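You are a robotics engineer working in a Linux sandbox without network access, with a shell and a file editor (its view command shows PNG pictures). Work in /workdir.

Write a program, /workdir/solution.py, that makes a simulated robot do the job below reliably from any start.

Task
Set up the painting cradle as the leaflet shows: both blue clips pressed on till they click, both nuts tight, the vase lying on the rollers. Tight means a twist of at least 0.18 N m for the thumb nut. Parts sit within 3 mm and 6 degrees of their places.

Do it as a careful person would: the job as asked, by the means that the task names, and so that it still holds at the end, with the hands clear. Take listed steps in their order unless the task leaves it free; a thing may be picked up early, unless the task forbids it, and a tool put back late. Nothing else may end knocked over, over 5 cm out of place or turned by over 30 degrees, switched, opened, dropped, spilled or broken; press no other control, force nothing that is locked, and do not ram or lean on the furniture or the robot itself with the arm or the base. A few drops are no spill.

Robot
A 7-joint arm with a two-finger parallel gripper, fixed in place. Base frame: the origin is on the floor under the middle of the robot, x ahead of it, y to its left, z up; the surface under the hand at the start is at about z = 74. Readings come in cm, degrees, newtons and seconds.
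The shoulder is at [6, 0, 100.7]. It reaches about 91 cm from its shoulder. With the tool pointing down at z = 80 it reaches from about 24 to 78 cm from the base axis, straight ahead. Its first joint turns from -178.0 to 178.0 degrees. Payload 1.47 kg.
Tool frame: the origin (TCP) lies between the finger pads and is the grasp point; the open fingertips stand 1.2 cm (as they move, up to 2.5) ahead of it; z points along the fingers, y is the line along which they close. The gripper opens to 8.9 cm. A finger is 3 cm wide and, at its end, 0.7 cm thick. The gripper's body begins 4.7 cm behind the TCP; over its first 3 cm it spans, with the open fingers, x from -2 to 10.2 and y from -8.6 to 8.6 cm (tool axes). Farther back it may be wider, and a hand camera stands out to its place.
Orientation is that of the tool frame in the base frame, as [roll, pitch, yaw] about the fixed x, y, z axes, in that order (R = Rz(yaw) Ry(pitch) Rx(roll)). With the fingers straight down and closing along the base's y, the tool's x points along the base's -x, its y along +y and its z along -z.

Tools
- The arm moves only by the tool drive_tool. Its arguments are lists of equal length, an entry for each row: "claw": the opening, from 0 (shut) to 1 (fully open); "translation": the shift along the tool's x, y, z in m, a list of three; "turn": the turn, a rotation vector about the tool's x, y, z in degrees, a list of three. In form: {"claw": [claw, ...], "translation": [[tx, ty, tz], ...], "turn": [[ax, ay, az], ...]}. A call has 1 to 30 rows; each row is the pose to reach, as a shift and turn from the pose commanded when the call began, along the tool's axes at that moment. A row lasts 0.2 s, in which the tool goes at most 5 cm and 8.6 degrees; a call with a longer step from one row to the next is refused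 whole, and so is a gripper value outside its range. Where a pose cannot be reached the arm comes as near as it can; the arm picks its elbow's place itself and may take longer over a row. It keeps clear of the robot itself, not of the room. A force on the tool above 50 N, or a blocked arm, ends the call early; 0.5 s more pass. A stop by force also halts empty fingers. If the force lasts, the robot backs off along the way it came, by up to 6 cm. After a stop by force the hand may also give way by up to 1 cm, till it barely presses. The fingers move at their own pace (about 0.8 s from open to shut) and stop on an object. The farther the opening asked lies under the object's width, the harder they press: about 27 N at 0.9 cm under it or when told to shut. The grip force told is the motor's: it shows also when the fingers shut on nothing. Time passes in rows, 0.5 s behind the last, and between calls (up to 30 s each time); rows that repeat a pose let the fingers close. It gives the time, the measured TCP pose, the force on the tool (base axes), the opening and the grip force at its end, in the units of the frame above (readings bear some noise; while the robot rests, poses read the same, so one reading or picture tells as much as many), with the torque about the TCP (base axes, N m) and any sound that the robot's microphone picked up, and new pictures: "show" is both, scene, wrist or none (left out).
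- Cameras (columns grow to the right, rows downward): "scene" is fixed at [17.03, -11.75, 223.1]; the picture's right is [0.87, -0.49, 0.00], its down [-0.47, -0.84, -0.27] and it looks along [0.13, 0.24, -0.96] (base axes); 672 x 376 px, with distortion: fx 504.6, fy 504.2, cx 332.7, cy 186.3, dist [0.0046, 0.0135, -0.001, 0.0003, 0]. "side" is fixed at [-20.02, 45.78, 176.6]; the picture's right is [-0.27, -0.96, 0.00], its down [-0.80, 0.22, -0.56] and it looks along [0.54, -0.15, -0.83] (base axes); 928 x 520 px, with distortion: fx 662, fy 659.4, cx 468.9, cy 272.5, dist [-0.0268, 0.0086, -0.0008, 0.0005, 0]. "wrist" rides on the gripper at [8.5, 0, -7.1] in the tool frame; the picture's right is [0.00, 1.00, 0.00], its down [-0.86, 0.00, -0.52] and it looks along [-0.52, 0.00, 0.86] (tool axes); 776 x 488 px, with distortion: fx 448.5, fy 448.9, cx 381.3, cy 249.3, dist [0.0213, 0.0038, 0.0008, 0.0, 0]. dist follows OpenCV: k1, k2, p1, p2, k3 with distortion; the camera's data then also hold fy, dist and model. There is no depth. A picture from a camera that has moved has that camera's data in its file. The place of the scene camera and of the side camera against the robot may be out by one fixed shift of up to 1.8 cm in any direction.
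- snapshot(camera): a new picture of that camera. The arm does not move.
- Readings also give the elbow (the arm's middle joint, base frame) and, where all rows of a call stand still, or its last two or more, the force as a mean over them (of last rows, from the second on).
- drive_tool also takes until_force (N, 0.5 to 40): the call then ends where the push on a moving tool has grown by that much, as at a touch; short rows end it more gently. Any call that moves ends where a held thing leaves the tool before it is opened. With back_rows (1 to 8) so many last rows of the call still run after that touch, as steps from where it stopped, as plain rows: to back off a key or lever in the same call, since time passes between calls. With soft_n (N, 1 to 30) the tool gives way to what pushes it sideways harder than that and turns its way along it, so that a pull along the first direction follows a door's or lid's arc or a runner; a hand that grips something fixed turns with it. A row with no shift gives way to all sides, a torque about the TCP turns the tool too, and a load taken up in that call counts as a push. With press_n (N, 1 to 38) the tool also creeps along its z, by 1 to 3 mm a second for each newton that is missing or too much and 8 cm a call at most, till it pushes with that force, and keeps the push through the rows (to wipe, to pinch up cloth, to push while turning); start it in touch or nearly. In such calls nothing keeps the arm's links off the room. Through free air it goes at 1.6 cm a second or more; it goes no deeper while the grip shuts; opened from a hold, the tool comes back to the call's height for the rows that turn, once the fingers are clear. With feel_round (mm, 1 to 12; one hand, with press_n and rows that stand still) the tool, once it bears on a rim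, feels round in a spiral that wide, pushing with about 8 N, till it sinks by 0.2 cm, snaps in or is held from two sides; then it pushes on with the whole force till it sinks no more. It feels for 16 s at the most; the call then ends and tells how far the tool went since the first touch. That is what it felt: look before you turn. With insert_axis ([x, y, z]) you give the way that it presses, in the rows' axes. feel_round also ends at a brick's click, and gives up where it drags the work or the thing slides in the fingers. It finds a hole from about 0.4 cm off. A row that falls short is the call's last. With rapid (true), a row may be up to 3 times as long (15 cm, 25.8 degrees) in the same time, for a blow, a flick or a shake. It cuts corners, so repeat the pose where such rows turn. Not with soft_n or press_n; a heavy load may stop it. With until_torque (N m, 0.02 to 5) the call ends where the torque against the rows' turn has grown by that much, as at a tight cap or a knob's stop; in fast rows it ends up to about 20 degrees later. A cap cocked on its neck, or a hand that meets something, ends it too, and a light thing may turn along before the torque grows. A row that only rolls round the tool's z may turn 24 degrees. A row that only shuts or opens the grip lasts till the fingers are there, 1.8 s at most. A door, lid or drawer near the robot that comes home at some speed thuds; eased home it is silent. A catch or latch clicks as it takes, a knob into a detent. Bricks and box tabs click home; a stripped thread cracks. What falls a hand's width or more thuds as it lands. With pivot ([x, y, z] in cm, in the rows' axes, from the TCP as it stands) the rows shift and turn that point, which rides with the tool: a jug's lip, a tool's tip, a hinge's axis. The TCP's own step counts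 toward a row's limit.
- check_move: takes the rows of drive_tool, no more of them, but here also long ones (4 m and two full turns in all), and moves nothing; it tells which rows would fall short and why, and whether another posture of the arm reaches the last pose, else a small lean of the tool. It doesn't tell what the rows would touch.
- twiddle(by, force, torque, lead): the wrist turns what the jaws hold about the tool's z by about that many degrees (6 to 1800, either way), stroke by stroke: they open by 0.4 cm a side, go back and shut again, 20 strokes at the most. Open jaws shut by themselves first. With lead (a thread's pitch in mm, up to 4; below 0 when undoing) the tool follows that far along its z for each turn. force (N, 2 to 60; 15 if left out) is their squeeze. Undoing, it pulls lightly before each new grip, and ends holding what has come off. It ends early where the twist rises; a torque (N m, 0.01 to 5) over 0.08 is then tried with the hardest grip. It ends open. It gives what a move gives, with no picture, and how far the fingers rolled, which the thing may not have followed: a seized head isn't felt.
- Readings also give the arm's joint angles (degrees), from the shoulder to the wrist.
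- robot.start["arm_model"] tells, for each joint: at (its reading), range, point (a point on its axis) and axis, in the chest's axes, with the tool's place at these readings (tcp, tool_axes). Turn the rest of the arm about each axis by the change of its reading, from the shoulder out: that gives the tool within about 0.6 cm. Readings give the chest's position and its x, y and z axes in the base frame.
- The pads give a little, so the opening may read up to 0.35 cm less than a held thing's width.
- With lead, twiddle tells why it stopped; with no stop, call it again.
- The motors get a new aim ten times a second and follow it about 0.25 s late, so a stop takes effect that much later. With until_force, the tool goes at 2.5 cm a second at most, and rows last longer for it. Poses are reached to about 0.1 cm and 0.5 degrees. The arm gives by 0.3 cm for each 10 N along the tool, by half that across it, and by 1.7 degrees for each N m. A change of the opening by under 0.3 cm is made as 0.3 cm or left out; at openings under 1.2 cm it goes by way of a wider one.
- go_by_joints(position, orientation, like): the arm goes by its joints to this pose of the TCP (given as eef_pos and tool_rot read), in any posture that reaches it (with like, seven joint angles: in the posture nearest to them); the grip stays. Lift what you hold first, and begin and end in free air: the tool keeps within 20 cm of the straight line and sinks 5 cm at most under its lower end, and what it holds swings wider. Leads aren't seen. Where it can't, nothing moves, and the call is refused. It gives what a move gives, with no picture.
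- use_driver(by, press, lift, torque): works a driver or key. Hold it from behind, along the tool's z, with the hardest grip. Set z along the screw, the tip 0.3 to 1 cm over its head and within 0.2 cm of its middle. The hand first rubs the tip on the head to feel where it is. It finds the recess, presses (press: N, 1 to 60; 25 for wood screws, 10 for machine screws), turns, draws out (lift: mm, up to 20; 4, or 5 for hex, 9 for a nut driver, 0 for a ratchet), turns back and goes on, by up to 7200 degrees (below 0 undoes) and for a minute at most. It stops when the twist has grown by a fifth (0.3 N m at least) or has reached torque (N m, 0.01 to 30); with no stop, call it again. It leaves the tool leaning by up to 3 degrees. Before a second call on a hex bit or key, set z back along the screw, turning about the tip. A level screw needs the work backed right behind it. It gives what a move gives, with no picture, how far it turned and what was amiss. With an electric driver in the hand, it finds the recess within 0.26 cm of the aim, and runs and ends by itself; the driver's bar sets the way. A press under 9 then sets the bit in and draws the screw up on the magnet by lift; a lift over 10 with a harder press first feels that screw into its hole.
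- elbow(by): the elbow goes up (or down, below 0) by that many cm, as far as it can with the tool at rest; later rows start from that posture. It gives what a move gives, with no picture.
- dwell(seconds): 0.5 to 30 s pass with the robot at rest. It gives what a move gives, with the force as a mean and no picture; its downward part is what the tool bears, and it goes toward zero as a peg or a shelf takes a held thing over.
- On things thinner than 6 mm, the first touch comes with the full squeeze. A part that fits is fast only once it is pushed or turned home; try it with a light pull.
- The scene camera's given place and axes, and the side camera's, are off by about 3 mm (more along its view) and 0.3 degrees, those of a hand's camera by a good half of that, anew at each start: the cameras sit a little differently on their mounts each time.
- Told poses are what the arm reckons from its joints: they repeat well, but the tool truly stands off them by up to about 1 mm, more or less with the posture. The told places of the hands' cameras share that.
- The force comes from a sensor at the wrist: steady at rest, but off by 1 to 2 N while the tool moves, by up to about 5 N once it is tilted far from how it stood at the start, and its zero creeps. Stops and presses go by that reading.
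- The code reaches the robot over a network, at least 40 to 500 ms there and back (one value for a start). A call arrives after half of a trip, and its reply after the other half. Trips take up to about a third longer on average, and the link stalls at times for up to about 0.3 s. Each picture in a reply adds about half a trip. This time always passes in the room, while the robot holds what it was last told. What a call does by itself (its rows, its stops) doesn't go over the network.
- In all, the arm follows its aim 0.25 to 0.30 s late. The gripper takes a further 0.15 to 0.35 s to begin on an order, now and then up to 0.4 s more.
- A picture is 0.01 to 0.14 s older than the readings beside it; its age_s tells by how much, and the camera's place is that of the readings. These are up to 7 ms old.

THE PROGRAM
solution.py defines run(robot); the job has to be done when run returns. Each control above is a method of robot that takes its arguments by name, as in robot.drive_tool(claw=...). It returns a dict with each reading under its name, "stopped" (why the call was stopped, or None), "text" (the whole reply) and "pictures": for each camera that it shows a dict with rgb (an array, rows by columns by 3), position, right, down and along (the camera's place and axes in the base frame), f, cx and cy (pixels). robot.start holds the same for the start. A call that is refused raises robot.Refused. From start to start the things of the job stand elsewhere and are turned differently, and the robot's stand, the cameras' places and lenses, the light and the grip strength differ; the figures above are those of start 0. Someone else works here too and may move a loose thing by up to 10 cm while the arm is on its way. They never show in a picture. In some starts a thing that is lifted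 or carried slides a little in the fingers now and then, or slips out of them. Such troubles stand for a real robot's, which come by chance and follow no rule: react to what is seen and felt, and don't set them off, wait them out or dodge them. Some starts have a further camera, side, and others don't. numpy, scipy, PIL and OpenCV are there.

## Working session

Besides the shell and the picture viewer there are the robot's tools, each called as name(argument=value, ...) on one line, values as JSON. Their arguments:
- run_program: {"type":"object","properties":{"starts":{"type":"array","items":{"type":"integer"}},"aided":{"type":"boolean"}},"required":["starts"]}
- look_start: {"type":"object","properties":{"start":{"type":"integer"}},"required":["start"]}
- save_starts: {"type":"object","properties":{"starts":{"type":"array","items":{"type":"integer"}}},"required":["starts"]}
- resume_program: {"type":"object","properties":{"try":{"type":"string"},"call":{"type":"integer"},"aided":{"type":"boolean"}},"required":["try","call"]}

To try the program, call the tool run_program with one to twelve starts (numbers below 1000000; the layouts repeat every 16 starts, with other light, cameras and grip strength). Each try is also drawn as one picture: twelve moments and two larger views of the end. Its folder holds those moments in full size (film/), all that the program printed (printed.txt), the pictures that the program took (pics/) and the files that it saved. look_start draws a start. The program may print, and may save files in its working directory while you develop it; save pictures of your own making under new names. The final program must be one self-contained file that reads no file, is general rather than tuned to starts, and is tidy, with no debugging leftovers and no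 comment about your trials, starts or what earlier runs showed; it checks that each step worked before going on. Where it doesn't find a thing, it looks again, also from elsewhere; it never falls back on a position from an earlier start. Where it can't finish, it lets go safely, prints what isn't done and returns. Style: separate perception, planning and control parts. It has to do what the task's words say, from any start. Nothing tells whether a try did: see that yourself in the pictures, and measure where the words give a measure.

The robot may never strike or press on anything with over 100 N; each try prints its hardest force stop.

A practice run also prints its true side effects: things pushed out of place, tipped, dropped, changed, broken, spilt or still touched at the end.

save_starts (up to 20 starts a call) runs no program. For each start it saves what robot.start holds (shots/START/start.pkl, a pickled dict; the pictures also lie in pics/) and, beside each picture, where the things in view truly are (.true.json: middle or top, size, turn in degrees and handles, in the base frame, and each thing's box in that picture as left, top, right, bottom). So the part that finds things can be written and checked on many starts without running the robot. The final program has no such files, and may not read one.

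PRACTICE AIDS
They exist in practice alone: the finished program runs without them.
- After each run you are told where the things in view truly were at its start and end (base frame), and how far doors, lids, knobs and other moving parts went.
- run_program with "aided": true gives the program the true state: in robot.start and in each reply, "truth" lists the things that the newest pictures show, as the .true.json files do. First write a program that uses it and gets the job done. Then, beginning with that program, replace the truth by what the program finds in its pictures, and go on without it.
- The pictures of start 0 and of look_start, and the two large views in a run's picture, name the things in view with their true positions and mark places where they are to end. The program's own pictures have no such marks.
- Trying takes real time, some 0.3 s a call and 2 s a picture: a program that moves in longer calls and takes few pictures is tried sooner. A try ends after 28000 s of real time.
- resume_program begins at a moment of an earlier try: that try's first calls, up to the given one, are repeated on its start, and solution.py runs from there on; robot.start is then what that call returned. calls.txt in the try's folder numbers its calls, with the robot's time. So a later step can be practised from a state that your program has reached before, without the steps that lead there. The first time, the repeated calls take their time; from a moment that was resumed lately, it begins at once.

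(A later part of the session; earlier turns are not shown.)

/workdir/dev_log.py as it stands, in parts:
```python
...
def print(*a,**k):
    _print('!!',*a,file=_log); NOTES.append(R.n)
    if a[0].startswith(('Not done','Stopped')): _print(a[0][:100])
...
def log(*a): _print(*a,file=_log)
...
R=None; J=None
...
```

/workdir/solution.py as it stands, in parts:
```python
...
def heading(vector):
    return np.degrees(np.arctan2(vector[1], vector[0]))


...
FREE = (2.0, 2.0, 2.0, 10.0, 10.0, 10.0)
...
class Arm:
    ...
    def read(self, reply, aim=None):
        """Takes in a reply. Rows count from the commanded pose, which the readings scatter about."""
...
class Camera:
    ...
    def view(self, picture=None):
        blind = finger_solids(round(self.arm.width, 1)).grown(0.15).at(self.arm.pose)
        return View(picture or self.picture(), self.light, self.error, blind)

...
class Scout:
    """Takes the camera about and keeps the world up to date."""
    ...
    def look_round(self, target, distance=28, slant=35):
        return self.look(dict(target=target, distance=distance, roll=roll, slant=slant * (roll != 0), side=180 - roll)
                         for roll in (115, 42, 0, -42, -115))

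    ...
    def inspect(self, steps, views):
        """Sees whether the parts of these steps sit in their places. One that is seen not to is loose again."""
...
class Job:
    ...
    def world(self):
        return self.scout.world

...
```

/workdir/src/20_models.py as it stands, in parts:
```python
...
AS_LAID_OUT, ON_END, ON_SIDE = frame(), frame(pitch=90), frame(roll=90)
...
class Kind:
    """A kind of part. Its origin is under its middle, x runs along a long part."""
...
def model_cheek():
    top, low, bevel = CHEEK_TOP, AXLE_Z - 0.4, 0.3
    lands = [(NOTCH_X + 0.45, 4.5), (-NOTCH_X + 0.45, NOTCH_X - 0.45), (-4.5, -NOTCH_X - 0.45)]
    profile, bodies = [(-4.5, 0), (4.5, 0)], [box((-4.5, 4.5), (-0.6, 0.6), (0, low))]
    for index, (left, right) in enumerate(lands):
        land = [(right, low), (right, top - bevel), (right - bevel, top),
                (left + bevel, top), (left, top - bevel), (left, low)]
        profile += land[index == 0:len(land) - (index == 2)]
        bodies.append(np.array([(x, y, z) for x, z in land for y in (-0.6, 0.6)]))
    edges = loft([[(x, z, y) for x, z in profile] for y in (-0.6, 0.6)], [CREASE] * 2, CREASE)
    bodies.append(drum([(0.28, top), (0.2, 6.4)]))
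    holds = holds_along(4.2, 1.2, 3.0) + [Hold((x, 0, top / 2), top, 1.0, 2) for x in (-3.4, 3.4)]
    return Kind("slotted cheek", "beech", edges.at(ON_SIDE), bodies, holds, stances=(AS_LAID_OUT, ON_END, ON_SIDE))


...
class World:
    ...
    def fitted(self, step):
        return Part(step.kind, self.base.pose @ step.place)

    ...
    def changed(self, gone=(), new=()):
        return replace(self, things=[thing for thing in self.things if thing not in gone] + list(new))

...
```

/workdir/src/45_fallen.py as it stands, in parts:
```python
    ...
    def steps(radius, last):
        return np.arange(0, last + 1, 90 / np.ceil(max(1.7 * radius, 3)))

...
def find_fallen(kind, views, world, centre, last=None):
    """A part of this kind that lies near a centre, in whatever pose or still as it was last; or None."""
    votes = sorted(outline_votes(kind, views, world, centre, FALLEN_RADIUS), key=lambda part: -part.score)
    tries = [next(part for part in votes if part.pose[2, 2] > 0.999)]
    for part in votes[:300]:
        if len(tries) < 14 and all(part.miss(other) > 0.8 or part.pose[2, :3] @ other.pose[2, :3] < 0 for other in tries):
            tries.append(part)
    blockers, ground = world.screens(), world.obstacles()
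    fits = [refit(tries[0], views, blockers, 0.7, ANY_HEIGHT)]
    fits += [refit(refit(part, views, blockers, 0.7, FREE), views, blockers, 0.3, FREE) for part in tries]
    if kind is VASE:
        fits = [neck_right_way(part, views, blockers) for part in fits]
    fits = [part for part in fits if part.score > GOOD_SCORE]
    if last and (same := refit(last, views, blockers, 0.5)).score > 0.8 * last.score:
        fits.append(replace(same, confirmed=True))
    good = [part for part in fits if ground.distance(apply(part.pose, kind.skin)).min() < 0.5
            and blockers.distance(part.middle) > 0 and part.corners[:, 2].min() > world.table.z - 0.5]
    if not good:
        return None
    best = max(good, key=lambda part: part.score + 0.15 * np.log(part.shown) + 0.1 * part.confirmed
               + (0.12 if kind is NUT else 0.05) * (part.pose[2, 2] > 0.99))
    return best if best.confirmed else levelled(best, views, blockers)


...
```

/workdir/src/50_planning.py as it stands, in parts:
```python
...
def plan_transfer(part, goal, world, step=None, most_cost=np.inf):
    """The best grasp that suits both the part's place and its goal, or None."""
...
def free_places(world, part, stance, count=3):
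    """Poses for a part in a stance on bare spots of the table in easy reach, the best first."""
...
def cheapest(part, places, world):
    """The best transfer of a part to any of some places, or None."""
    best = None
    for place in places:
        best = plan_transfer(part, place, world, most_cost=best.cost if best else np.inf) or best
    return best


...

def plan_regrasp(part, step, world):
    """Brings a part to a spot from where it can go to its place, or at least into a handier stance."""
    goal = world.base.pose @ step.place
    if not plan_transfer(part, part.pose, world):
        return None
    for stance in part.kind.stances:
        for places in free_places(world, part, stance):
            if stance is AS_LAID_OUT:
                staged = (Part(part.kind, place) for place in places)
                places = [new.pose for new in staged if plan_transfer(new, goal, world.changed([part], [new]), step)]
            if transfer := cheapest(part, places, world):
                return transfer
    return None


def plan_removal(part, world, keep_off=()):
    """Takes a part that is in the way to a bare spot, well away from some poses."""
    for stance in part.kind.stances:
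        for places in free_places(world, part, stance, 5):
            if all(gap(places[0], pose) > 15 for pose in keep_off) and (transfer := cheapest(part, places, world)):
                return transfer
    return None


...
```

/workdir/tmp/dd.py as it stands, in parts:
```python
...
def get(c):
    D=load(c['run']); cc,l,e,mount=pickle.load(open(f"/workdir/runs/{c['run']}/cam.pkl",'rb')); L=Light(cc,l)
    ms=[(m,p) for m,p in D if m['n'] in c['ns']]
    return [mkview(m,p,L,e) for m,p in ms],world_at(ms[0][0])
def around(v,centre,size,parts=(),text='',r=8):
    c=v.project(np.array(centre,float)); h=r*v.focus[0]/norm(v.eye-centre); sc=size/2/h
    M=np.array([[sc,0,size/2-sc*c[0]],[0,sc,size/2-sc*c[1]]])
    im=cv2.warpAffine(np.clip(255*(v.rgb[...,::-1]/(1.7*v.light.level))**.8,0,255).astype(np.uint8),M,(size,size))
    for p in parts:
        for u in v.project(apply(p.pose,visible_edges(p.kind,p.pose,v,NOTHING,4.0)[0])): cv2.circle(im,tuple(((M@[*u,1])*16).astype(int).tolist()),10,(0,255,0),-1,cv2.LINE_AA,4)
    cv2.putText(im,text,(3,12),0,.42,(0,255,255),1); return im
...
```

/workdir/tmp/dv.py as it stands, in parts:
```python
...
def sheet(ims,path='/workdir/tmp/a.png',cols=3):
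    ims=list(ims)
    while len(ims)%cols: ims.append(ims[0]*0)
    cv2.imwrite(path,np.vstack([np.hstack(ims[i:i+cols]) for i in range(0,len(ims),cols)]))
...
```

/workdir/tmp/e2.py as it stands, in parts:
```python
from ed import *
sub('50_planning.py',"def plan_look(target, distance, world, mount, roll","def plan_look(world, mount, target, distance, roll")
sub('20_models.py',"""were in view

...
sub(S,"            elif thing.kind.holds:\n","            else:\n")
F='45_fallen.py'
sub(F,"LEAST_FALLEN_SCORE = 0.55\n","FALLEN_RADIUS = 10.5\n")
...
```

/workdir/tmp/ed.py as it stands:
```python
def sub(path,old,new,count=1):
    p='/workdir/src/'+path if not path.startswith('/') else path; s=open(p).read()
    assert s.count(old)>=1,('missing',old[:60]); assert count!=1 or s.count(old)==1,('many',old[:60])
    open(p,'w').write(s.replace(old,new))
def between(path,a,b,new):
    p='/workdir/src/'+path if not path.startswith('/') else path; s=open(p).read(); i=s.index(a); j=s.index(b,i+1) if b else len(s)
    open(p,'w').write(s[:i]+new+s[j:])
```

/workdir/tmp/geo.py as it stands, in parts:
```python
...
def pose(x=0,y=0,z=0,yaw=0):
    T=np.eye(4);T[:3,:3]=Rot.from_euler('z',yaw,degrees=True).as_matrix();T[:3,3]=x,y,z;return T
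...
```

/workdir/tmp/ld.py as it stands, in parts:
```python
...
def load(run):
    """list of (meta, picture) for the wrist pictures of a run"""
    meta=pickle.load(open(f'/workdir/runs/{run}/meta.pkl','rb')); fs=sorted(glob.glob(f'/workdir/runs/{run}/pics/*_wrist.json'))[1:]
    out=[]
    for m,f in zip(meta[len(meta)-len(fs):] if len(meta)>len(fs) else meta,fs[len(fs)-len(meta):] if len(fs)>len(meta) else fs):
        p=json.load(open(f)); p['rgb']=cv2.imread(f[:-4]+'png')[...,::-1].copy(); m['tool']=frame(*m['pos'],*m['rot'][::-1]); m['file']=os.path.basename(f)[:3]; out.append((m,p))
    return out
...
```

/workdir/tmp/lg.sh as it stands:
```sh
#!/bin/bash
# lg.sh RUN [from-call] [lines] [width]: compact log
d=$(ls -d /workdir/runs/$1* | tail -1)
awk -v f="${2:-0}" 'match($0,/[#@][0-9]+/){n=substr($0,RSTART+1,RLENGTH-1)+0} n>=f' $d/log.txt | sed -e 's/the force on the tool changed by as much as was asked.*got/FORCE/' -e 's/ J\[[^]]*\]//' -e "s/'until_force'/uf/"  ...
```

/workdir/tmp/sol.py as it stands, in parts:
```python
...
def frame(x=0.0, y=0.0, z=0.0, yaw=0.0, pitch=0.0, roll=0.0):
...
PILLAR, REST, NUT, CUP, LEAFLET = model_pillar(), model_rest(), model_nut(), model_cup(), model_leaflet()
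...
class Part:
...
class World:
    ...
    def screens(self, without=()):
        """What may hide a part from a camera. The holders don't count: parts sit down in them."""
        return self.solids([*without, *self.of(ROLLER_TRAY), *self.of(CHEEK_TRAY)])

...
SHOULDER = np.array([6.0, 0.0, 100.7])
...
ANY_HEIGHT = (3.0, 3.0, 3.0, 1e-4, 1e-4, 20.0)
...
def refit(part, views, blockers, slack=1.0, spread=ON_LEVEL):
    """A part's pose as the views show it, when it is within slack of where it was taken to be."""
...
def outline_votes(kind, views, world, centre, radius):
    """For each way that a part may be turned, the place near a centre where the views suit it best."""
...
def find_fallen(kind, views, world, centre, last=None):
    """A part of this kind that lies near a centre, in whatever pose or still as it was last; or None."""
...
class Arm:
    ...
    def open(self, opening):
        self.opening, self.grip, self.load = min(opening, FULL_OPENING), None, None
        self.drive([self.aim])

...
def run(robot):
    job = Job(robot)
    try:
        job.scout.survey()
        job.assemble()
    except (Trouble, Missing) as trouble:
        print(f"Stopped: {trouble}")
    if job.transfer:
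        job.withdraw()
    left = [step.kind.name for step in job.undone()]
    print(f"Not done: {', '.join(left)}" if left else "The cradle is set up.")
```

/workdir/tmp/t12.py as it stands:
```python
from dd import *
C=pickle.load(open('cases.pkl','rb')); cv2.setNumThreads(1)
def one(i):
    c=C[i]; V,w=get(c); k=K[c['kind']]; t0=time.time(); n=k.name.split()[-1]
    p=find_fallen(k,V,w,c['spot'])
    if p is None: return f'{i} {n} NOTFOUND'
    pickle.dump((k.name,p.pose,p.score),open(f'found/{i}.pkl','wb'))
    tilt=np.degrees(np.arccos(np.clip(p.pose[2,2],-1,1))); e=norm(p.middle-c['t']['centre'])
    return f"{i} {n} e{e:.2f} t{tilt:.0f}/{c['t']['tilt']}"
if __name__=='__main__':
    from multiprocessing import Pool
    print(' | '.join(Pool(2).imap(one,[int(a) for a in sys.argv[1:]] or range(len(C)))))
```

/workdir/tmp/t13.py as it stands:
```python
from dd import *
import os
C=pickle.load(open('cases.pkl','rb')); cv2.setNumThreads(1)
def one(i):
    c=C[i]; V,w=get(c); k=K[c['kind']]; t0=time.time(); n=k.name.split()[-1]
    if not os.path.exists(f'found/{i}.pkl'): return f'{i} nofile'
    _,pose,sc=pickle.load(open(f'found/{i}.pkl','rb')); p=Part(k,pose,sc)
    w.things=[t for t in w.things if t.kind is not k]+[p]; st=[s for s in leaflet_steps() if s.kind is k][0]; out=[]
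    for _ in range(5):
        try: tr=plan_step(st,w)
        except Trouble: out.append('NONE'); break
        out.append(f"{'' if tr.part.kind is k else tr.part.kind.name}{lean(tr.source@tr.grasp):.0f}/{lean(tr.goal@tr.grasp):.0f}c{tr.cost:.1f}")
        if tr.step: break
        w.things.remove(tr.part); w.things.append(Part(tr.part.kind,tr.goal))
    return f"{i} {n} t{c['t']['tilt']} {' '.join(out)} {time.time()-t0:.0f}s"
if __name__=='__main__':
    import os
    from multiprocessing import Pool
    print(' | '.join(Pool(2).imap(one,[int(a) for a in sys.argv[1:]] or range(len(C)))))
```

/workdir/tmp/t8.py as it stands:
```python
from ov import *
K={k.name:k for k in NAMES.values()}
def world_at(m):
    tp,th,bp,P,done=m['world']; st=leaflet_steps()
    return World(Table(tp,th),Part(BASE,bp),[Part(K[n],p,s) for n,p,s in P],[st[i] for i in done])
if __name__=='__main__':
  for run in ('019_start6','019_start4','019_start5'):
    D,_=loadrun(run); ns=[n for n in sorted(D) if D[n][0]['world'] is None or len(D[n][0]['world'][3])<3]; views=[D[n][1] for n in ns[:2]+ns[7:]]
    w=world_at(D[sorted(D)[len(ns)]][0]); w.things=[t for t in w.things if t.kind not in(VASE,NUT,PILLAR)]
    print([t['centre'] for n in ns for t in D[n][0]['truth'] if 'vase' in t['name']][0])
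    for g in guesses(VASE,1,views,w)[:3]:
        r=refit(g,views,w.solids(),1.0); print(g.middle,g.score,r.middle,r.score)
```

```bash
cd /workdir/tmp; export OMP_NUM_THREADS=1 OPENBLAS_NUM_THREADS=1; timeout 570 python t13.py
```

```text
0 cheek t76 47/45c5.5 20/70c3.2 0/0c0.2 0/0c0.0 0/0c0.0 21s | 1 cup t0 0/0c0.4 0s | 2 pan t0 0/0c1.8 0s | 3 clip t0 NONE 60s | 4 cheek t0 0/0c0.2 0s | 5 pillar t64 16/49c3.8 0s | 6 nut t0 0/0c1.2 0s | 7 cup t0 0/0c0.2 0s | 8 roller t49 0/0c0.8 0s | 9 pan t0 0/0c2.3 0s | 10 cheek t90 NONE 0s | 11 rest t0 5/5c1.2 0s | 12 cheek t10 NONE 0s | 13 clip t83 8/2c3.0 0/0c2.2 0/0c2.2 0/0c2.2 0/0c2.2 17s | 14 pillar t90 43/50c4.7 0s | 15 nut t0 2/21c1.6 0/0c1.0 0/0c0.9 0/0c1.0 0/0c0.9 12s | 16 cup t0 0/0c0.1 0s | 17 roller t36 0/0c1.5 0s | 18 cheek t90 30/60c3.9 40/50c1.6 0/0c0.3 4s | 19 clip t27 1/27c1.1 0s | 20 nofile | 21 nut t0 0/0c1.2 0s | 22 cup t0 0/0c0.5 0s | 23 roller t8 drip pan0/0c0.9 24/0c4.1 2s | 24 pan t25 11/14c2.7 0s | 25 cheek t90 NONE 0s | 26 rest t0 7/0c2.3 0s | 27 vase t90 6/0c1.3 0s | 28 cheek t0 0/0c0.3 0s | 29 clip t24 0/24c1.5 0s | 30 pillar t61 40/21c2.3 0s | 31 nut t0 0/0c1.3 0s | 32 cup t0 0/0c0.1 0s | 33 roller t11 0/0c1.4 0s | 34 pan t13 5/14c2.5 0s | 35 cheek t87 15/68c3.2 0/0c0.0 45/45c1.1 0/0c0.3 7s | 36 rest t35 NONE 0s | 37 vase t90 0/0c0.4 0s
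```

```bash
cd /workdir/tmp; export OMP_NUM_THREADS=1 OPENBLAS_NUM_THREADS=1; cat > t14.py <<'EOF'
from dd import *
C=pickle.load(open('cases.pkl','rb')); ims=[]
for i in map(int,sys.argv[1:]):
    c=C[i]; V,w=get(c); k=K[c['kind']]; _,pose,sc=pickle.load(open(f'found/{i}.pkl','rb')); p=Part(k,pose,sc)
    ims+=[around(v,c['t']['centre'],200,[p],f'{i} {sc:.2f}',r=4 if k is NUT else 9) for v in V]
sheet(ims,cols=5)
EOF
python t14.py 12 15 34; grep -n "def sheet" -A6 dv.py
```

```text
18:def sheet(ims,path='/workdir/tmp/a.png',cols=3):
19-    ims=list(ims)
20-    while len(ims)%cols: ims.append(ims[0]*0)
21-    cv2.imwrite(path,np.vstack([np.hstack(ims[i:i+cols]) for i in range(0,len(ims),cols)]))
22-def dims(make,d0,poses,views,blockers=Solids(),dsig=.3,spread=(.3,.3,.001,.001,.001,2),reaches=(8,5,3,2,2,2)):
23-    """make(d)->Kind; joint fit of dims and poses; poses: list of (pose,[views])"""
24-    d=np.array(d0,float); X=[np.zeros(6) for _ in poses]
```

View /workdir/tmp/a.png

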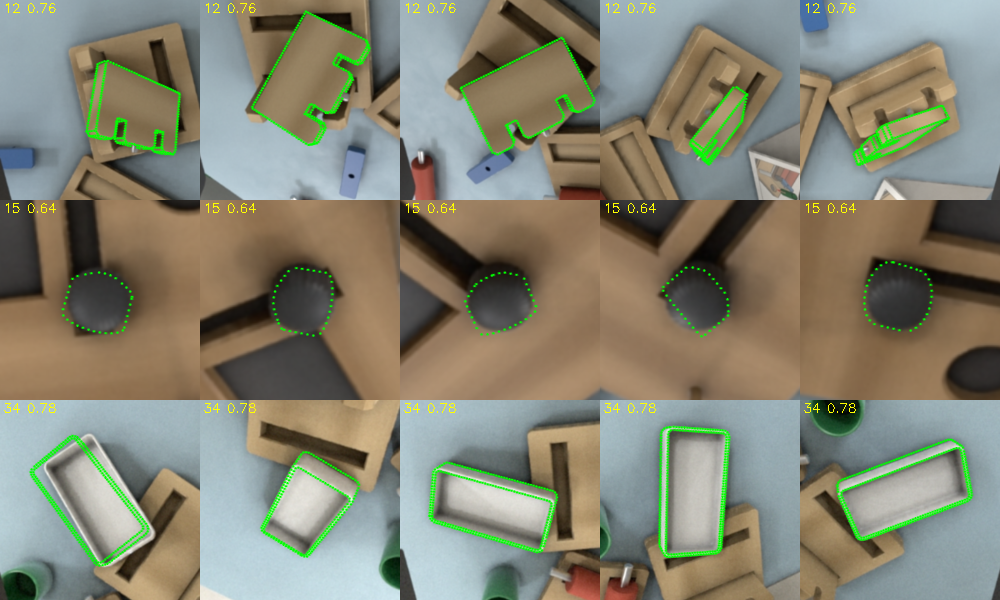

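```bash
cd /workdir/tmp; export OMP_NUM_THREADS=1 OPENBLAS_NUM_THREADS=1; cat > t14.py <<'EOF'
from dd import *
C=pickle.load(open('cases.pkl','rb')); ims=[]
for i in map(int,sys.argv[1:]):
    c=C[i]; V,w=get(c); k=K[c['kind']]; _,pose,sc=pickle.load(open(f'found/{i}.pkl','rb')); p=Part(k,pose,sc)
    ims+=[around(v,p.middle,240,[p],f'{i} {sc:.2f}',r=13) for v in (V[0],V[-1])]
    print(i,len(w.done),p.pose[2,:3].round(2),'r',norm((p.middle-SHOULDER)[:2]).round())
sheet(ims,cols=4)
c=C[15]; V,w=get(c); p=Part(NUT,frame(*(np.array(c['t']['centre'])-[0,0,.9]))); q=refit(p,V,w.screens(),.7,ANY_HEIGHT); print(q.score,q.shown,q.middle-p.middle, find_fallen(NUT,V,w,c['spot']).shown)
v=sorted(outline_votes(NUT,V,w,c['spot'],10.5),key=lambda p:-p.score); u=next(x for x in v if x.pose[2,2]>.999); print(v[0].score,u.score,u.middle-p.middle)
EOF
python t14.py 10 25 36 3
```

```text
10 0 [0. 1. 0.] r 75.0
25 0 [-0.  1. -0.] r 53.0
36 0 [-0.   -0.55  0.84] r 55.0
3 6 [ 0. -0.  1.] r 59.0
0.80923444 182 [-0.006  0.052 -0.115] 175
0.9501 0.9218 [ 5.243 -4.457 -1.708]
```

View /workdir/tmp/a.png

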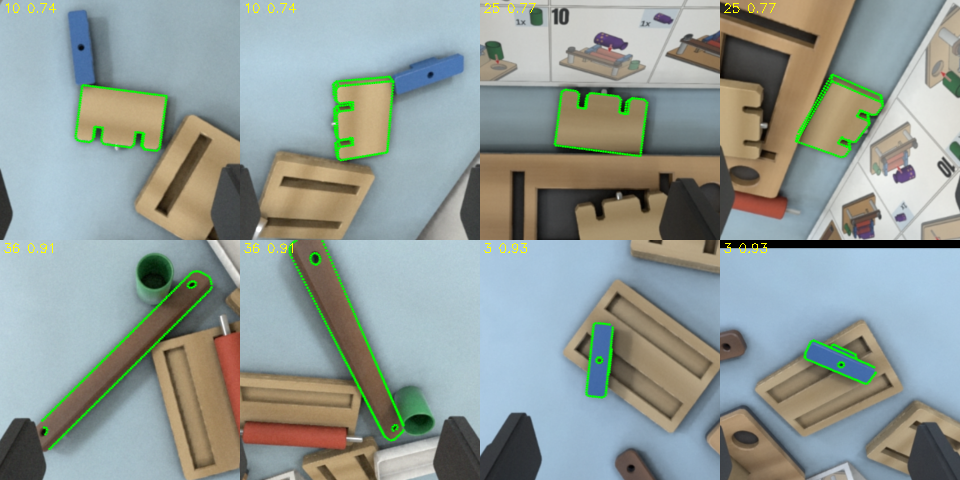

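```bash
cd /workdir/tmp; export OMP_NUM_THREADS=1 OPENBLAS_NUM_THREADS=1; cat > e4.py <<'EOF'
from ed import *
between('50_planning.py',"def plan_regrasp(","def plan_removal(",'''def plan_regrasp(part, step, world):
    """Brings a part to a spot from where it can go to its place, or at least into a handier stance."""
    if not plan_transfer(part, part.pose, world):
        return None
    goal = world.base.pose @ step.place
    staged = [Part(part.kind, place) for places in free_places(world, part, AS_LAID_OUT) for place in places]
    handy = [new.pose for new in staged if plan_transfer(new, goal, world.changed([part], [new]), step)]
    others = (places for stance in part.kind.stances[1:] for places in free_places(world, part, stance))
    for places in itertools.chain([handy], others) if handy else ():
        if transfer := cheapest(part, places, world):
            return transfer
    return None


''')
F='45_fallen.py'
sub(F,'''    tries = [next(part for part in votes if part.pose[2, 2] > 0.999)]
''','''    tries = [next(part for part in votes if part.pose[2, 2] > 0.999)]
''')
sub(F,'''    fits = [refit(tries[0], views, blockers, 0.7, ANY_HEIGHT)]
    fits += [refit(refit(part, views, blockers, 0.7, FREE), views, blockers, 0.3, FREE) for part in tries]
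''','''    fits = [refit(refit(part, views, blockers, 0.7, FREE), views, blockers, 0.3, FREE) for part in tries]
    stood = [Part(kind, frame(*part.middle, heading(part.pose[:3, 0])) @ frame(*-kind.middle))
             for part in sorted(fits, key=lambda part: -part.score)[:2]]
    fits += [refit(part, views, blockers, 0.7, ANY_HEIGHT) for part in tries[:1] + stood]
''')
sub(F,"(0.12 if kind is NUT else 0.05)","0.05")
sub('20_models.py',"for x in (-3.4, 3.4)]\n    return Kind(\"slotted","for x in (-3.4, -2, 2, 3.4)]\n    return Kind(\"slotted")
EOF
python e4.py; cd ..; cat > dev_thorough.py <<'EOF'

def _check(s,step):
    meant=s.world.fitted(step); refit(meant,[s.camera.view()],s.world.screens(without=[step]),0.5)
    R.label='inspect|'+str(J.steps.index(step)); v=s.look_round(meant.middle); R.label=''; s.inspect([step],v)
Scout.check=_check
EOF
./build.sh dev_log.py dev_thorough.py; cd tmp; python t12.py 15 6 21; python -c "import ast;ast.parse(open('../solution.py').read())"; pip list 2>/dev/null | grep -i -E "flake|lint"
```

```text
15 nut e0.13 t0/0 | 6 nut e0.11 t0/0 | 21 nut e0.12 t0/0
```

run_program(starts=[0,1,2,3], aided=true)

```text
start 0: the program ran to its end; ended at 1255 s after 423 calls; force stops 0; side effects: none; picture: runs/021_start0/film.png
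truly, at the start (base frame, cm): cradle base middle [42.4, 31.1, 79.0], turned -45.0 degrees; drip pan middle [60.0, 10.8, 74.9], turned 131.0 degrees; slotted cheek middle [29.7, 65.9, 78.0], turned -44.0 degrees; rubber roller middle [19.2, 49.1, 76.2], turned -48.0 degrees; rest pillar middle [66.1, -5.8, 76.9], turned -177.0 degrees; slotted cheek middle [34.0, 61.7, 78.0], turned -44.0 degrees; rubber roller middle [23.3, 52.8, 76.2], turned -48.0 degrees; rest pillar middle [39.4, 12.1, 76.9], turned 1.0 degrees; hand rest middle [29.1, 25.0, 74.6], turned -55.0 degrees; brush cup middle [60.4, -3.4, 76.4], turned -157.0 degrees; half painted vase middle [74.7, 21.6, 80.0], turned 177.0 degrees; keeper clip middle [21.4, 75.4, 74.9], turned -9.0 degrees; thumb nut middle [43.3, 8.7, 74.9], turned 105.0 degrees; keeper clip middle [15.7, 40.6, 74.9], turned -167.0 degrees; thumb nut middle [48.7, 6.1, 74.9], turned -146.0 degrees
truly, at the end (base frame, cm): cradle base middle [42.4, 31.1, 79.0], turned -45.0 degrees; drip pan middle [43.8, 32.7, 75.9], turned 135.0 degrees; slotted cheek middle [49.3, 27.3, 78.2], turned -45.0 degrees; rubber roller middle [42.3, 31.1, 79.6], turned 135.0 degrees; rest pillar middle [45.7, 19.0, 78.9], turned 130.0 degrees; slotted cheek middle [38.6, 37.9, 78.2], turned -45.0 degrees; rubber roller middle [45.4, 34.3, 79.6], turned 135.0 degrees; rest pillar middle [30.3, 34.5, 78.9], turned 129.0 degrees; hand rest middle [37.9, 26.8, 82.4], turned -45.0 degrees; brush cup middle [53.7, 25.4, 77.4], turned -175.0 degrees; half painted vase middle [43.8, 32.7, 82.8], turned 45.0 degrees; keeper clip middle [49.3, 27.3, 80.7], turned -45.0 degrees; thumb nut middle [45.8, 19.0, 83.9], turned 25.0 degrees; keeper clip middle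 [38.6, 37.9, 80.7], turned 135.0 degrees; thumb nut middle [30.2, 34.5, 83.9], turned -43.0 degrees; leaflet middle [58.0, 47.6, 87.3], turned -47.0 degrees
notes [423]

start 1: the program ran to its end; ended at 2201 s after 659 calls; force stops 0; side effects: none; picture: runs/021_start1/film.png
truly, at the start (base frame, cm): cradle base middle [42.4, 31.1, 79.0], turned -45.0 degrees; drip pan middle [66.2, 18.4, 74.9], turned -33.0 degrees; slotted cheek middle [25.1, 67.7, 78.0], turned -41.0 degrees; rubber roller middle [21.3, 47.5, 76.2], turned -45.0 degrees; rest pillar middle [79.6, 19.0, 76.9], turned -146.0 degrees; slotted cheek middle [29.6, 63.7, 78.0], turned -41.0 degrees; rubber roller middle [16.0, 42.3, 75.4], turned 127.0 degrees; rest pillar middle [62.0, 13.0, 76.9], turned -24.0 degrees; hand rest middle [23.9, 24.3, 74.6], turned 137.0 degrees; brush cup middle [71.2, 3.6, 76.4], turned -16.0 degrees; half painted vase middle [71.4, -8.8, 80.0], turned 127.0 degrees; keeper clip middle [16.5, 77.9, 74.9], turned 18.0 degrees; thumb nut middle [42.2, 11.1, 74.9], turned -176.0 degrees; keeper clip middle [2.7, 50.8, 74.9], turned -104.0 degrees; thumb nut middle [78.7, 5.3, 74.9], turned 80.0 degrees; roller holder middle [23.3, 49.5, 74.7], turned -45.0 degrees
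truly, at the end (base frame, cm): cradle base middle [42.4, 31.1, 79.0], turned -45.0 degrees; drip pan middle [44.0, 32.5, 75.9], turned -45.0 degrees; slotted cheek middle [49.3, 27.3, 78.2], turned -45.0 degrees; rubber roller middle [45.7, 34.2, 79.6], turned 135.0 degrees; rest pillar middle [45.8, 19.0, 78.9], turned -144.0 degrees; slotted cheek middle [38.7, 38.0, 78.2], turned -45.0 degrees; rubber roller middle [42.4, 31.1, 79.6], turned 135.0 degrees; rest pillar middle [30.3, 34.4, 78.9], turned 104.0 degrees; hand rest middle [38.2, 26.7, 82.4], turned -45.0 degrees; brush cup middle [53.8, 25.5, 77.4], turned -40.0 degrees; half painted vase middle [43.9, 32.8, 82.7], turned 45.0 degrees; keeper clip middle [49.3, 27.3, 80.7], turned -45.0 degrees; thumb nut middle [30.3, 34.5, 83.9], turned -77.0 degrees; keeper clip middle [38.7, 38.0, 80.7], turned 135.0 degrees; thumb nut middle [45.8, 19.0, 83.9], turned 59.0 degrees; leaflet middle [60.0, 48.7, 87.3], turned -45.0 degrees
notes [48, 295, 374, 408, 440, 459, 491, 550, 659]

start 2: the program ran to its end; ended at 869 s after 376 calls; force stops 0; side effects: none; picture: runs/021_start2/film.png
truly, at the start (base frame, cm): cradle base middle [47.0, 22.0, 79.0], turned -90.0 degrees; drip pan middle [45.4, -27.3, 74.9], turned 86.0 degrees; slotted cheek middle [59.5, 56.2, 78.0], turned -78.0 degrees; rubber roller middle [30.9, 42.1, 75.4], turned -67.0 degrees; rest pillar middle [37.1, -2.7, 76.9], turned -25.0 degrees; slotted cheek middle [60.7, 50.4, 78.0], turned -78.0 degrees; rubber roller middle [46.9, 50.3, 76.2], turned -76.0 degrees; rest pillar middle [47.6, 0.1, 76.9], turned -100.0 degrees; hand rest middle [30.4, 16.5, 74.6], turned -81.0 degrees; brush cup middle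 [77.2, -7.6, 76.4], turned -166.0 degrees; half painted vase middle [53.5, -5.3, 80.0], turned -86.0 degrees; keeper clip middle [50.0, 64.0, 74.9], turned 95.0 degrees; thumb nut middle [51.6, -13.5, 74.9], turned -114.0 degrees; keeper clip middle [54.4, 70.9, 74.9], turned 133.0 degrees; thumb nut middle [43.6, -7.7, 74.9], turned -162.0 degrees; leaflet middle [70.3, 21.0, 87.3], turned -89.0 degrees
truly, at the end (base frame, cm): cradle base middle [47.0, 22.0, 79.0], turned -90.0 degrees; drip pan middle [49.3, 22.1, 75.9], turned 90.0 degrees; slotted cheek middle [49.2, 14.5, 78.2], turned 90.0 degrees; rubber roller middle [47.1, 22.1, 79.6], turned -90.0 degrees; rest pillar middle [35.8, -12.5, 75.1], turned -113.0 degrees; slotted cheek middle [49.3, 29.5, 78.2], turned -90.0 degrees; rubber roller middle [51.5, 21.9, 79.6], turned -90.0 degrees; rest pillar middle [40.8, 33.0, 78.9], turned -3.0 degrees; hand rest middle [30.2, 16.9, 74.6], turned -82.0 degrees; brush cup middle [77.2, -7.6, 76.4], turned -166.0 degrees; half painted vase middle [53.5, -5.3, 80.0], turned -86.0 degrees; keeper clip middle [49.3, 29.5, 80.7], turned -90.0 degrees; thumb nut middle [51.6, -13.5, 74.9], turned -114.0 degrees; keeper clip middle [49.2, 14.5, 80.7], turned 90.0 degrees; thumb nut middle [43.6, -7.7, 74.9], turned -162.0 degrees
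Stopped: the rest pillar could not be fitted
Not done: rest pillar, hand rest, thumb nut, thumb nut, brush cup, vase
notes [320, 328, 344, 359, 363, 372, 372, 372, 374, 374, 374, 374, 374, 374, 374, 374, 374, 376]

start 3: the program ran to its end; ended at 706 s after 321 calls; force stops 0; side effects: none; picture: runs/021_start3/film.png
truly, at the start (base frame, cm): cradle base middle [31.7, 43.0, 79.0], turned 133.0 degrees; drip pan middle [71.6, 16.3, 74.9], turned -129.0 degrees; slotted cheek middle [31.1, 81.5, 78.0], turned -45.0 degrees; rubber roller middle [11.2, 59.4, 76.2], turned -45.0 degrees; rest pillar middle [54.9, 23.2, 76.9], turned 173.0 degrees; slotted cheek middle [35.3, 77.3, 78.0], turned -45.0 degrees; rubber roller middle [15.1, 63.4, 76.2], turned -45.0 degrees; rest pillar middle [40.9, 25.3, 76.9], turned -147.0 degrees; hand rest middle [16.4, 34.7, 74.6], turned 150.0 degrees; brush cup middle [47.2, 20.6, 76.4], turned 87.0 degrees; half painted vase middle [67.0, 31.8, 80.0], turned -56.0 degrees; keeper clip middle [-6.5, 63.8, 74.9], turned 114.0 degrees; thumb nut middle [52.9, 10.3, 74.9], turned -162.0 degrees; keeper clip middle [0.8, 47.9, 74.9], turned -152.0 degrees; thumb nut middle [55.1, -3.1, 74.9], turned 51.0 degrees; roller holder middle [13.1, 61.4, 74.7], turned -45.0 degrees
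truly, at the end (base frame, cm): cradle base middle [31.7, 43.0, 79.0], turned 133.0 degrees; drip pan middle [30.1, 41.6, 75.9], turned -47.0 degrees; slotted cheek middle [25.0, 47.1, 78.2], turned -47.0 degrees; rubber roller middle [31.7, 43.1, 79.6], turned -47.0 degrees; rest pillar middle [43.6, 39.2, 78.9], turned 178.0 degrees; slotted cheek middle [35.2, 36.0, 78.2], turned 133.0 degrees; rubber roller middle [28.4, 40.1, 79.6], turned -47.0 degrees; rest pillar middle [49.0, 23.1, 75.1], turned -117.0 degrees; hand rest middle [16.4, 34.7, 74.6], turned 150.0 degrees; brush cup middle [46.4, 19.2, 76.4], turned 81.0 degrees; half painted vase middle [67.0, 31.8, 80.0], turned -56.0 degrees; keeper clip middle [25.0, 47.1, 80.7], turned 133.0 degrees; thumb nut middle [52.9, 10.3, 74.9], turned -162.0 degrees; keeper clip middle [35.2, 36.0, 80.7], turned 133.0 degrees; thumb nut middle [55.1, -3.1, 74.9], turned 51.0 degrees; leaflet middle [50.2, 53.9, 87.3], turned -45.0 degrees
Stopped: the rest pillar could not be fitted
Not done: rest pillar, hand rest, thumb nut, thumb nut, brush cup, vase
notes [221, 282, 320, 320, 320, 320, 320, 320, 320, 320, 320, 320, 320, 320, 320, 321]
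```

```bash
cd /workdir; cat > tmp/ev.sh <<'EOF'
#!/bin/bash
# ev.sh RUNPREFIX [max lines]: notable events
for d in /workdir/runs/$1*; do echo "== $(basename $d)"; awk 'match($0,/[#@][0-9]+/){n=substr($0,RSTART+1,RLENGTH-1)} /^!!/{sub(/^!!/,"@" n " !")} {print}' $d/log.txt | grep -E '@[0-9]+ !|SLID|heard: [^s]|REFUSED|Error|SHORT.*False|RESULT False|press RES|find_fallen|took' | grep -v "cradle is set up" | sed -e 's/.* p\[.*heard/heard/' -e 's/^ *//' -e 's/; the commanded pose.*//' -e 's/find_fallen //' -e 's/  */ /g' -e 's/\(rubber\|slotted\|rest\|keeper\|thumb\|brush\|drip\) \([a-z]\)/\2/g' -e 's/! \([a-z ]*\): the \1/! \1/' | cut -c1-${3:-110} | uniq | head -${2:-12} | paste -sd'|' ; done
EOF
tmp/ev.sh 021 26
```

```text
== 021_start0

== 021_start1
@48 ! pan does not show where it was|@58 21s FOUND pan [72.21 11.96 74.92] mytilt0 s0.89 err[0.01 0.06 0.02] -0.3 tilt0|@123 INHAND cheek off[ 0. -0.04 0.38] tilt5 SLID|@295 ! hand rest: the part has left the fingers|@308 21s FOUND hand rest [22.57 24.93 74.7 ] mytilt0 s0.81 err[0.07 0.03 0.1 ] 0.3 tilt180|@374 ! nut: the part has left the fingers|@386 4s FOUND nut [52.84 14.23 75.28] mytilt0 s0.91 err[0.04 0.03 0.38] 0.0 tilt180|@400 insert SHORT [0.27 0.27 1.2 ] False|@406 insert SHORT [0.32 0.27 1.19] False|@408 ! nut does not go into its place|@422 INHAND nut off[ 0.47 -0.02 0.02] tilt180 SLID|@438 tighten RESULT False|@440 ! nut is not fast|@451 5s FOUND nut [44.81 20.79 84.33] mytilt0 s0.79 err[ 0.01 -0.01 0.43] 0.0 tilt180|@459 ! nut does not show where it was|@469 4s FOUND nut [44.8 20.78 84.33] mytilt0 s0.84 confirmed err[ 0. -0.02 0.43] 0.0 tilt180|@480 INHAND nut off[ 0.04 -0.02 0.46] tilt180 SLID|@483 insert SHORT [-0.15 0.32 1.4 ] False|@486 INHAND nut off[ 0.02 -0.04 0.36] tilt180 SLID|@489 insert SHORT [0.33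 0.37 1.36] False|@491 ! nut does not go into its place|@505 INHAND nut off[ 0.44 -0.01 0.09] tilt179 SLID|@548 tighten RESULT False|@550 ! nut is not fast|@561 4s FOUND nut [41.56 13.99 74.92] mytilt0 s0.95 err[ 0.06 -0.01 0.02] -0.0 tilt0|@641 INHAND vase off[0.3 0.01 0.07] tilt89 SLID
== 021_start2
@53 INHAND pan off[ 0.24 -0.01 0.1 ] tilt0 SLID|@311 INHAND pillar off[ 0.49 -0.04 1.92] tilt14 SLID|@314 insert SHORT [-0.21 -1.27 1.6 ] False|@316 INHAND pillar off[1.03 0.04 1.55] tilt25 SLID|@319 insert SHORT [-0.17 -1.26 1.27] False|@320 ! pillar does not go into its place|@328 ! pillar does not show where it was|@339 5s None|@344 ! pillar does not show where it was|@355 5s None|@359 ! pillar does not show where it was|@362 ! a view is left out: no place to look from|@370 4s None|@371 ! a view is left out: no place to look from|@374 2s FOUND pillar [ 86.48 -39.67 75.09] mytilt98 s0.56 err[ 50.68 -27.17 -0.01] 0.0 tilt90|@374 ! pillar: the hand does not get at the pillar|@374 ! Stopped: the pillar could not be fitted|@376 ! Not done: pillar, hand rest, nut, nut, cup, vase
== 021_start3
@118 INHAND cheek off[-0.04 0.05 0.31] tilt4 SLID|@221 ! clip does not show where it was|@232 8s FOUND clip [ 7.92 51.42 74.92] mytilt0 s0.95 err[ 0.02 -0.08 0.02] -0.0 tilt0|@277 INHAND pillar off[-0.13 0.78 2.08] tilt18 SLID|@280 insert SHORT [ 0.71 -1.13 5.32] False|@282 ! pillar: the part has left the fingers|@294 4s FOUND pillar [46.05 45.35 77.11] mytilt74 s0.57 err[-2.95 22.25 2.01] 0.0 tilt90|@320 ! pillar: the hand does not get at the pillar|@320 ! Stopped: the pillar could not be fitted|@321 ! Not done: pillar, hand rest, nut, nut, cup, vase
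```

```bash
cd /workdir; tmp/lg.sh 021_start2 299 24 175; echo; tmp/lg.sh 021_start3 266 20 175
```

```text
  #299 elbow 0 {'by': 30} t664 p[34.24,35.51,95.32] r[-179.8,3.8,158.5] F[-0.3,0.5,0.5] w8.88 g0.0 out of reach,approached as far as the arm can: row 1
> inspect @300  
    @300 inspect cradle base s0.91 n1279 d[ 0.03  0.01  0.   -0.   -0.    0.07] err[ 0.05 -0.17  0.1 ] -0.2 tilt0
    @300 inspect rest pillar s0.86 n158 d[-0.06  0.    0.02 -0.35  0.54 -0.  ] err[ 0.04 -0.15  0.07] -0.0 tilt0
> take @300 rest pillar cost0.4 lean0/0 open4.8/3.6
  #301 d17  t670 p[41.24,12.87,92.61] r[178.5,0.9,66.9] F[0.1,0.5,0.5] w4.8 g0.0 
  #302 d16  t673 p[37.14,-2.76,86.31] r[-179.7,-0.1,-6.0] F[-0.4,0.1,0.6] w4.8 g0.0 
    @303 sight rest pillar s0.88 n59 d[-0.03 -0.03 -0.   -0.   -0.   -0.  ] err[ 0.04 -0.13  0.05] 0.0 tilt0
  #304 d2  t675 p[37.04,-2.85,85.38] r[-179.8,-0.1,-6.0] F[-0.4,0.4,0.7] w4.8 g0.2 
  #305 d21 {uf: 8} t680 p[37.13,-2.82,79.3] r[179.7,-0.1,-6.0] F[-0.4,0.1,0.5] w4.8 g0.2 
    @306 sight rest pillar s0.82 n86 d[-0.01 -0.    0.   -0.    0.    0.  ] err[ 0.04 -0.13  0.05] 0.0 tilt0
  #307 d1  t682 p[37.13,-2.83,79.31] r[179.8,-0.1,-6.0] F[-0.4,0.0,0.7] w2.15 g20.6 
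    @308 take rest pillar s0.78 n65 d[-0.1  0.   0.   0.   0.  -0. ] err[ 0.06 -0.08  0.05] 0.0 tilt0
  #309 d6 {uf: 15} t685 p[37.1,-2.84,81.83] r[179.8,0.3,-6.1] F[-0.4,0.7,-0.1] w2.12 g20.5 
> put @309 rest pillar cost0.4 lean0/0 open4.8/3.6
  #310 d21  t690 p[40.88,10.7,90.84] r[179.7,-0.2,-102.1] F[-0.7,-1.5,0.8] w2.12 g20.7 
    @311 INHAND rest pillar off[ 0.49 -0.04  1.92] tilt14 SLID
    @311 aim_at_place cradle base s0.91 n244 d[-0.03  0.03 -0.   -0.   -0.   -0.01] err[ 0.02 -0.15  0.1 ] -0.2 tilt0
  #312 d2  t691 p[40.74,10.74,90.82] r[-179.9,0.2,-102.1] F[-0.5,-1.5,0.5] w2.12 g20.7 
  #313 d28 {uf: 8} t694 p[40.72,10.74,87.95] r[-179.9,0.1,-102.1] F[-0.3,0.2,0.0] w2.12 g20.9 stopped in row 11: FORCE
  #314 d3 {'press_n': 18,'feel_round': 3,'insert_axis': [0.0,0.0,1.0]} t699 p[40.55,9.51,82.87] r[179.1,-2.2,-102.4] F[-0.6,0.1,1.5] w2.12 g20.2 the tool went since the first 
    @314 insert SHORT [-0.21 -1.27  1.6 ] False
  #315 d10  t702 p[40.83,10.78,90.88] r[-179.8,0.3,-102.2] F[-0.6,0.1,-0.1] w2.12 g20.4 
    @316 INHAND rest pillar off[1.03 0.04 1.55] tilt25 SLID

  #266 d1  t582 p[24.85,47.0,90.24] r[179.9,0.0,43.1] F[-0.1,0.3,0.1] w3.44 g0.0 
> take @266 rest pillar cost0.2 lean0/0 open4.8/3.6
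  #267 d16  t586 p[40.83,25.32,86.29] r[-179.7,-0.1,33.4] F[-0.1,0.2,-0.4] w4.85 g0.0 
    @268 sight rest pillar s0.92 n59 d[-0.09  0.04 -0.    0.   -0.   -0.  ] err[-0.13  0.02  0.01] -0.0 tilt0
  #269 d2  t588 p[40.76,25.35,85.33] r[179.8,-0.3,32.9] F[0.0,0.4,-0.2] w4.85 g0.1 
  #270 d21 {uf: 8} t592 p[40.77,25.38,79.24] r[-179.8,0.1,33.0] F[0.0,0.4,0.0] w4.85 g0.0 
    @271 sight rest pillar s0.81 n87 d[ 0.03 -0.   -0.    0.   -0.   -0.  ] err[-0.11  0.02  0.01] -0.0 tilt0
  #272 d1  t594 p[40.76,25.37,79.24] r[-179.8,0.1,33.0] F[-0.1,0.3,0.1] w2.2 g24.6 
    @273 take rest pillar s0.75 n68 d[ 0.04  0.07 -0.   -0.   -0.   -0.  ] err[-0.06  0.02  0.01] -0.0 tilt0
  #274 d5 {uf: 15} t596 p[40.77,25.31,81.81] r[-179.8,0.1,33.0] F[-0.3,0.3,-0.8] w2.2 g24.4 
> put @274 rest pillar cost0.2 lean0/0 open4.8/3.6
  #275 d14  t599 p[44.03,38.8,91.04] r[179.0,-0.3,24.7] F[3.1,-5.3,1.9] w2.28 g25.3 
  #276 d1  t600 p[43.56,39.31,90.8] r[-180.0,0.3,25.0] F[2.4,-3.9,2.4] w2.32 g27.8 
    @277 INHAND rest pillar off[-0.13  0.78  2.08] tilt18 SLID
    @277 aim_at_place cradle base s0.65 n213 d[-0.17 -0.15 -0.    0.   -0.    0.65] err[-0.19 -0.13  0.06] 0.7 tilt0
  #278 d2  t601 p[43.46,39.24,90.79] r[-179.9,0.0,25.7] F[2.1,-3.1,1.6] w2.32 g27.3 
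  #279 d28 {uf: 8} t603 p[43.79,38.8,89.11] r[179.4,0.0,25.3] F[0.4,-2.5,0.9] w2.28 g26.1 stopped in row 7: FORCE
  #280 d3 {'press_n': 18,'feel_round': 3,'insert_axis': [0.0,-0.01,1.0]} t608 p[44.25,38.01,86.55] r[-179.2,0.0,25.7] F[-0.2,-2.0,0.5] w2.2 g23.7 the tool went since the first
    @280 insert SHORT [ 0.71 -1.13  5.32] False
  #281 d6  t610 p[43.8,38.95,90.76] r[179.7,0.0,25.3] F[1.6,-3.4,-1.0] w2.2 g24.9 
```

```bash
cd /workdir; tmp/lg.sh 021_start1 290 9 230 | grep -v elbow; tmp/lg.sh 021_start1 369 9 230; cat tmp/ov.py | head -30; grep -h "inspect [^c]" runs/021*/log.txt | grep -v "^>" | awk '{$1="";$2="";print}' | sed -e 's/ tilt.*//' -e 's/  */ /g' | grep -E "vase|pan|cup|hand" | cut -c1-110
```

```text
  #290 d21 {uf: 8} t685 p[20.63,27.46,76.85] r[179.8,0.0,137.1] F[0.3,0.0,0.2] w5.44 g0.1 
    @291 sight hand rest s0.57 n221 d[-0.04 -0.   -0.   -0.   -0.   -0.17] err[0.01 0.06 0.06] 0.2 tilt0
  #292 d1  t688 p[20.62,27.46,76.84] r[179.8,0.0,137.1] F[0.2,0.1,0.8] w2.8 g24.1 
    @293 take hand rest s0.58 n163 d[ 0.03 -0.03  0.   -0.   -0.   -0.  ] err[-0.03  0.02  0.06] 0.1 tilt0
  #294 d6 {uf: 15} t690 p[20.65,27.47,79.31] r[179.8,0.1,137.1] F[0.2,0.0,-0.8] w2.8 g24.5 
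> put @294 hand rest cost1.6 lean0/0 open5.4/4.2
  #295 d17  t692 p[25.96,29.54,86.7] r[180.0,-0.2,90.9] F[0.6,0.1,-0.3] w1.92 g0.1 stopped in row 9: the held thing left the tool; the commanded pose is now the measured one
! put @295 Slipped: the part has left the fingers
!! hand rest: the part has left the fingers
  #369 d21 {uf: 8} t1017 p[66.03,12.75,76.67] r[-179.8,0.1,11.8] F[0.6,0.4,0.0] w5.16 g0.1 
    @370 sight thumb nut s0.68 n83 d[-0.07 -0.02 -0.   -0.    0.   -0.  ] err[0.1  0.02 0.06] -0.0 tilt0
  #371 d1  t1019 p[66.04,12.76,76.69] r[-179.8,0.1,11.8] F[0.4,0.0,0.2] w2.52 g19.5 
    @372 take thumb nut s0.69 n48 d[-0.13 -0.08 -0.    0.    0.   -0.  ] err[0.1  0.   0.06] -0.0 tilt0
  #373 d6 {uf: 15} t1021 p[66.09,12.76,79.23] r[-179.8,0.1,11.8] F[0.3,0.1,-0.1] w2.52 g19.9 
> put @373 thumb nut cost1.4 lean0/0 open5.1/3.9
  #374 d19  t1024 p[52.65,15.43,83.89] r[-179.8,-0.1,-24.1] F[0.4,0.0,0.0] w1.64 g0.1 stopped in row 12: the held thing left the tool; the commanded pose is now the measured one
! put @374 Slipped: the part has left the fingers
!! thumb nut: the part has left the fingers
"""ov.py RUN call... : pictures with the truth's edges drawn"""
from ld import *
def loadrun(run):
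    D=load(run); c,l,e,mount=pickle.load(open(f'/workdir/runs/{run}/cam.pkl','rb')); L=Light(c,l)
    return {m['n']:(m,mkview(m,p,L,e)) for m,p in D},mount
def true_parts(m): return [part_of(t) for t in m['truth'] or [] if t['name'] in NAMES and (t['tilt']<3)]
if __name__=='__main__':
    D,mount=loadrun(sys.argv[1]); ims=[]; ns=[int(a) for a in sys.argv[2:] if a.isdigit()]
    size=(776,488) if len(ns)<=4 else (517,325) if len(ns)<=9 else (388,244)
    for n in ns:
        m,v=D[n]; ims.append(crop(v,[] if 'raw' in sys.argv else [(p.kind,p.pose) for p in true_parts(m) if p.kind is not LEAFLET],size,text=str(n),box_=1))
    sheet(ims,cols=1552//size[0])
 drip pan s0.82 n1159 d[-0.19 0.05 -0.05 -0.33 0.09 -0.23] err[-0.09 0.04 0.06] -0.1
 hand rest s0.92 n1149 d[-0.06 0.1 0.03 -0.65 0.79 -0.26] err[-0.1 0.05 0.14] -0.1
 brush cup s0.65 n349 d[-0.11 0.02 -0.03 0.34 -0.51 -0. ] err[-0.08 -0.01 0.08] -0.0
 vase s0.61 n253 d[-0.06 -0. 0. 1.05 -0.31 0.31] err[ 0.02 -0.01 0.13] 0.0
 drip pan s0.86 n1139 d[-0. -0.22 -0.02 -0.28 0.36 0.03] err[ 0.02 -0.01 0.04] -0.0
 hand rest s0.85 n1144 d[ 0.14 -0.04 0.06 -2.55 2.47 -0.05] err[0.02 0.02 0.12] -0.0
 brush cup s0.65 n353 d[-0.01 0.05 0.03 -0.39 -0.33 -0. ] err[ 0.07 -0.02 0.09] -0.0
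 vase s0.61 n253 d[ 0.24 0.01 -0.1 1.52 0.29 2.34] err[0.17 0. 0.08] 0.0
 vase s0.62 n254 d[ 0.05 0.18 -0.03 3.5 -3.29 2.03] err[0.18 0.08 0.16] 0.0
 drip pan s0.90 n1141 d[ 0.07 0.16 -0.02 -0.17 0.5 0.13] err[ 0.05 -0.11 0.03] -0.2
 drip pan s0.89 n1139 d[-0.02 0.07 -0.02 -0.08 -0.3 0.23] err[-0.12 -0.07 -0.01] 0.3
```

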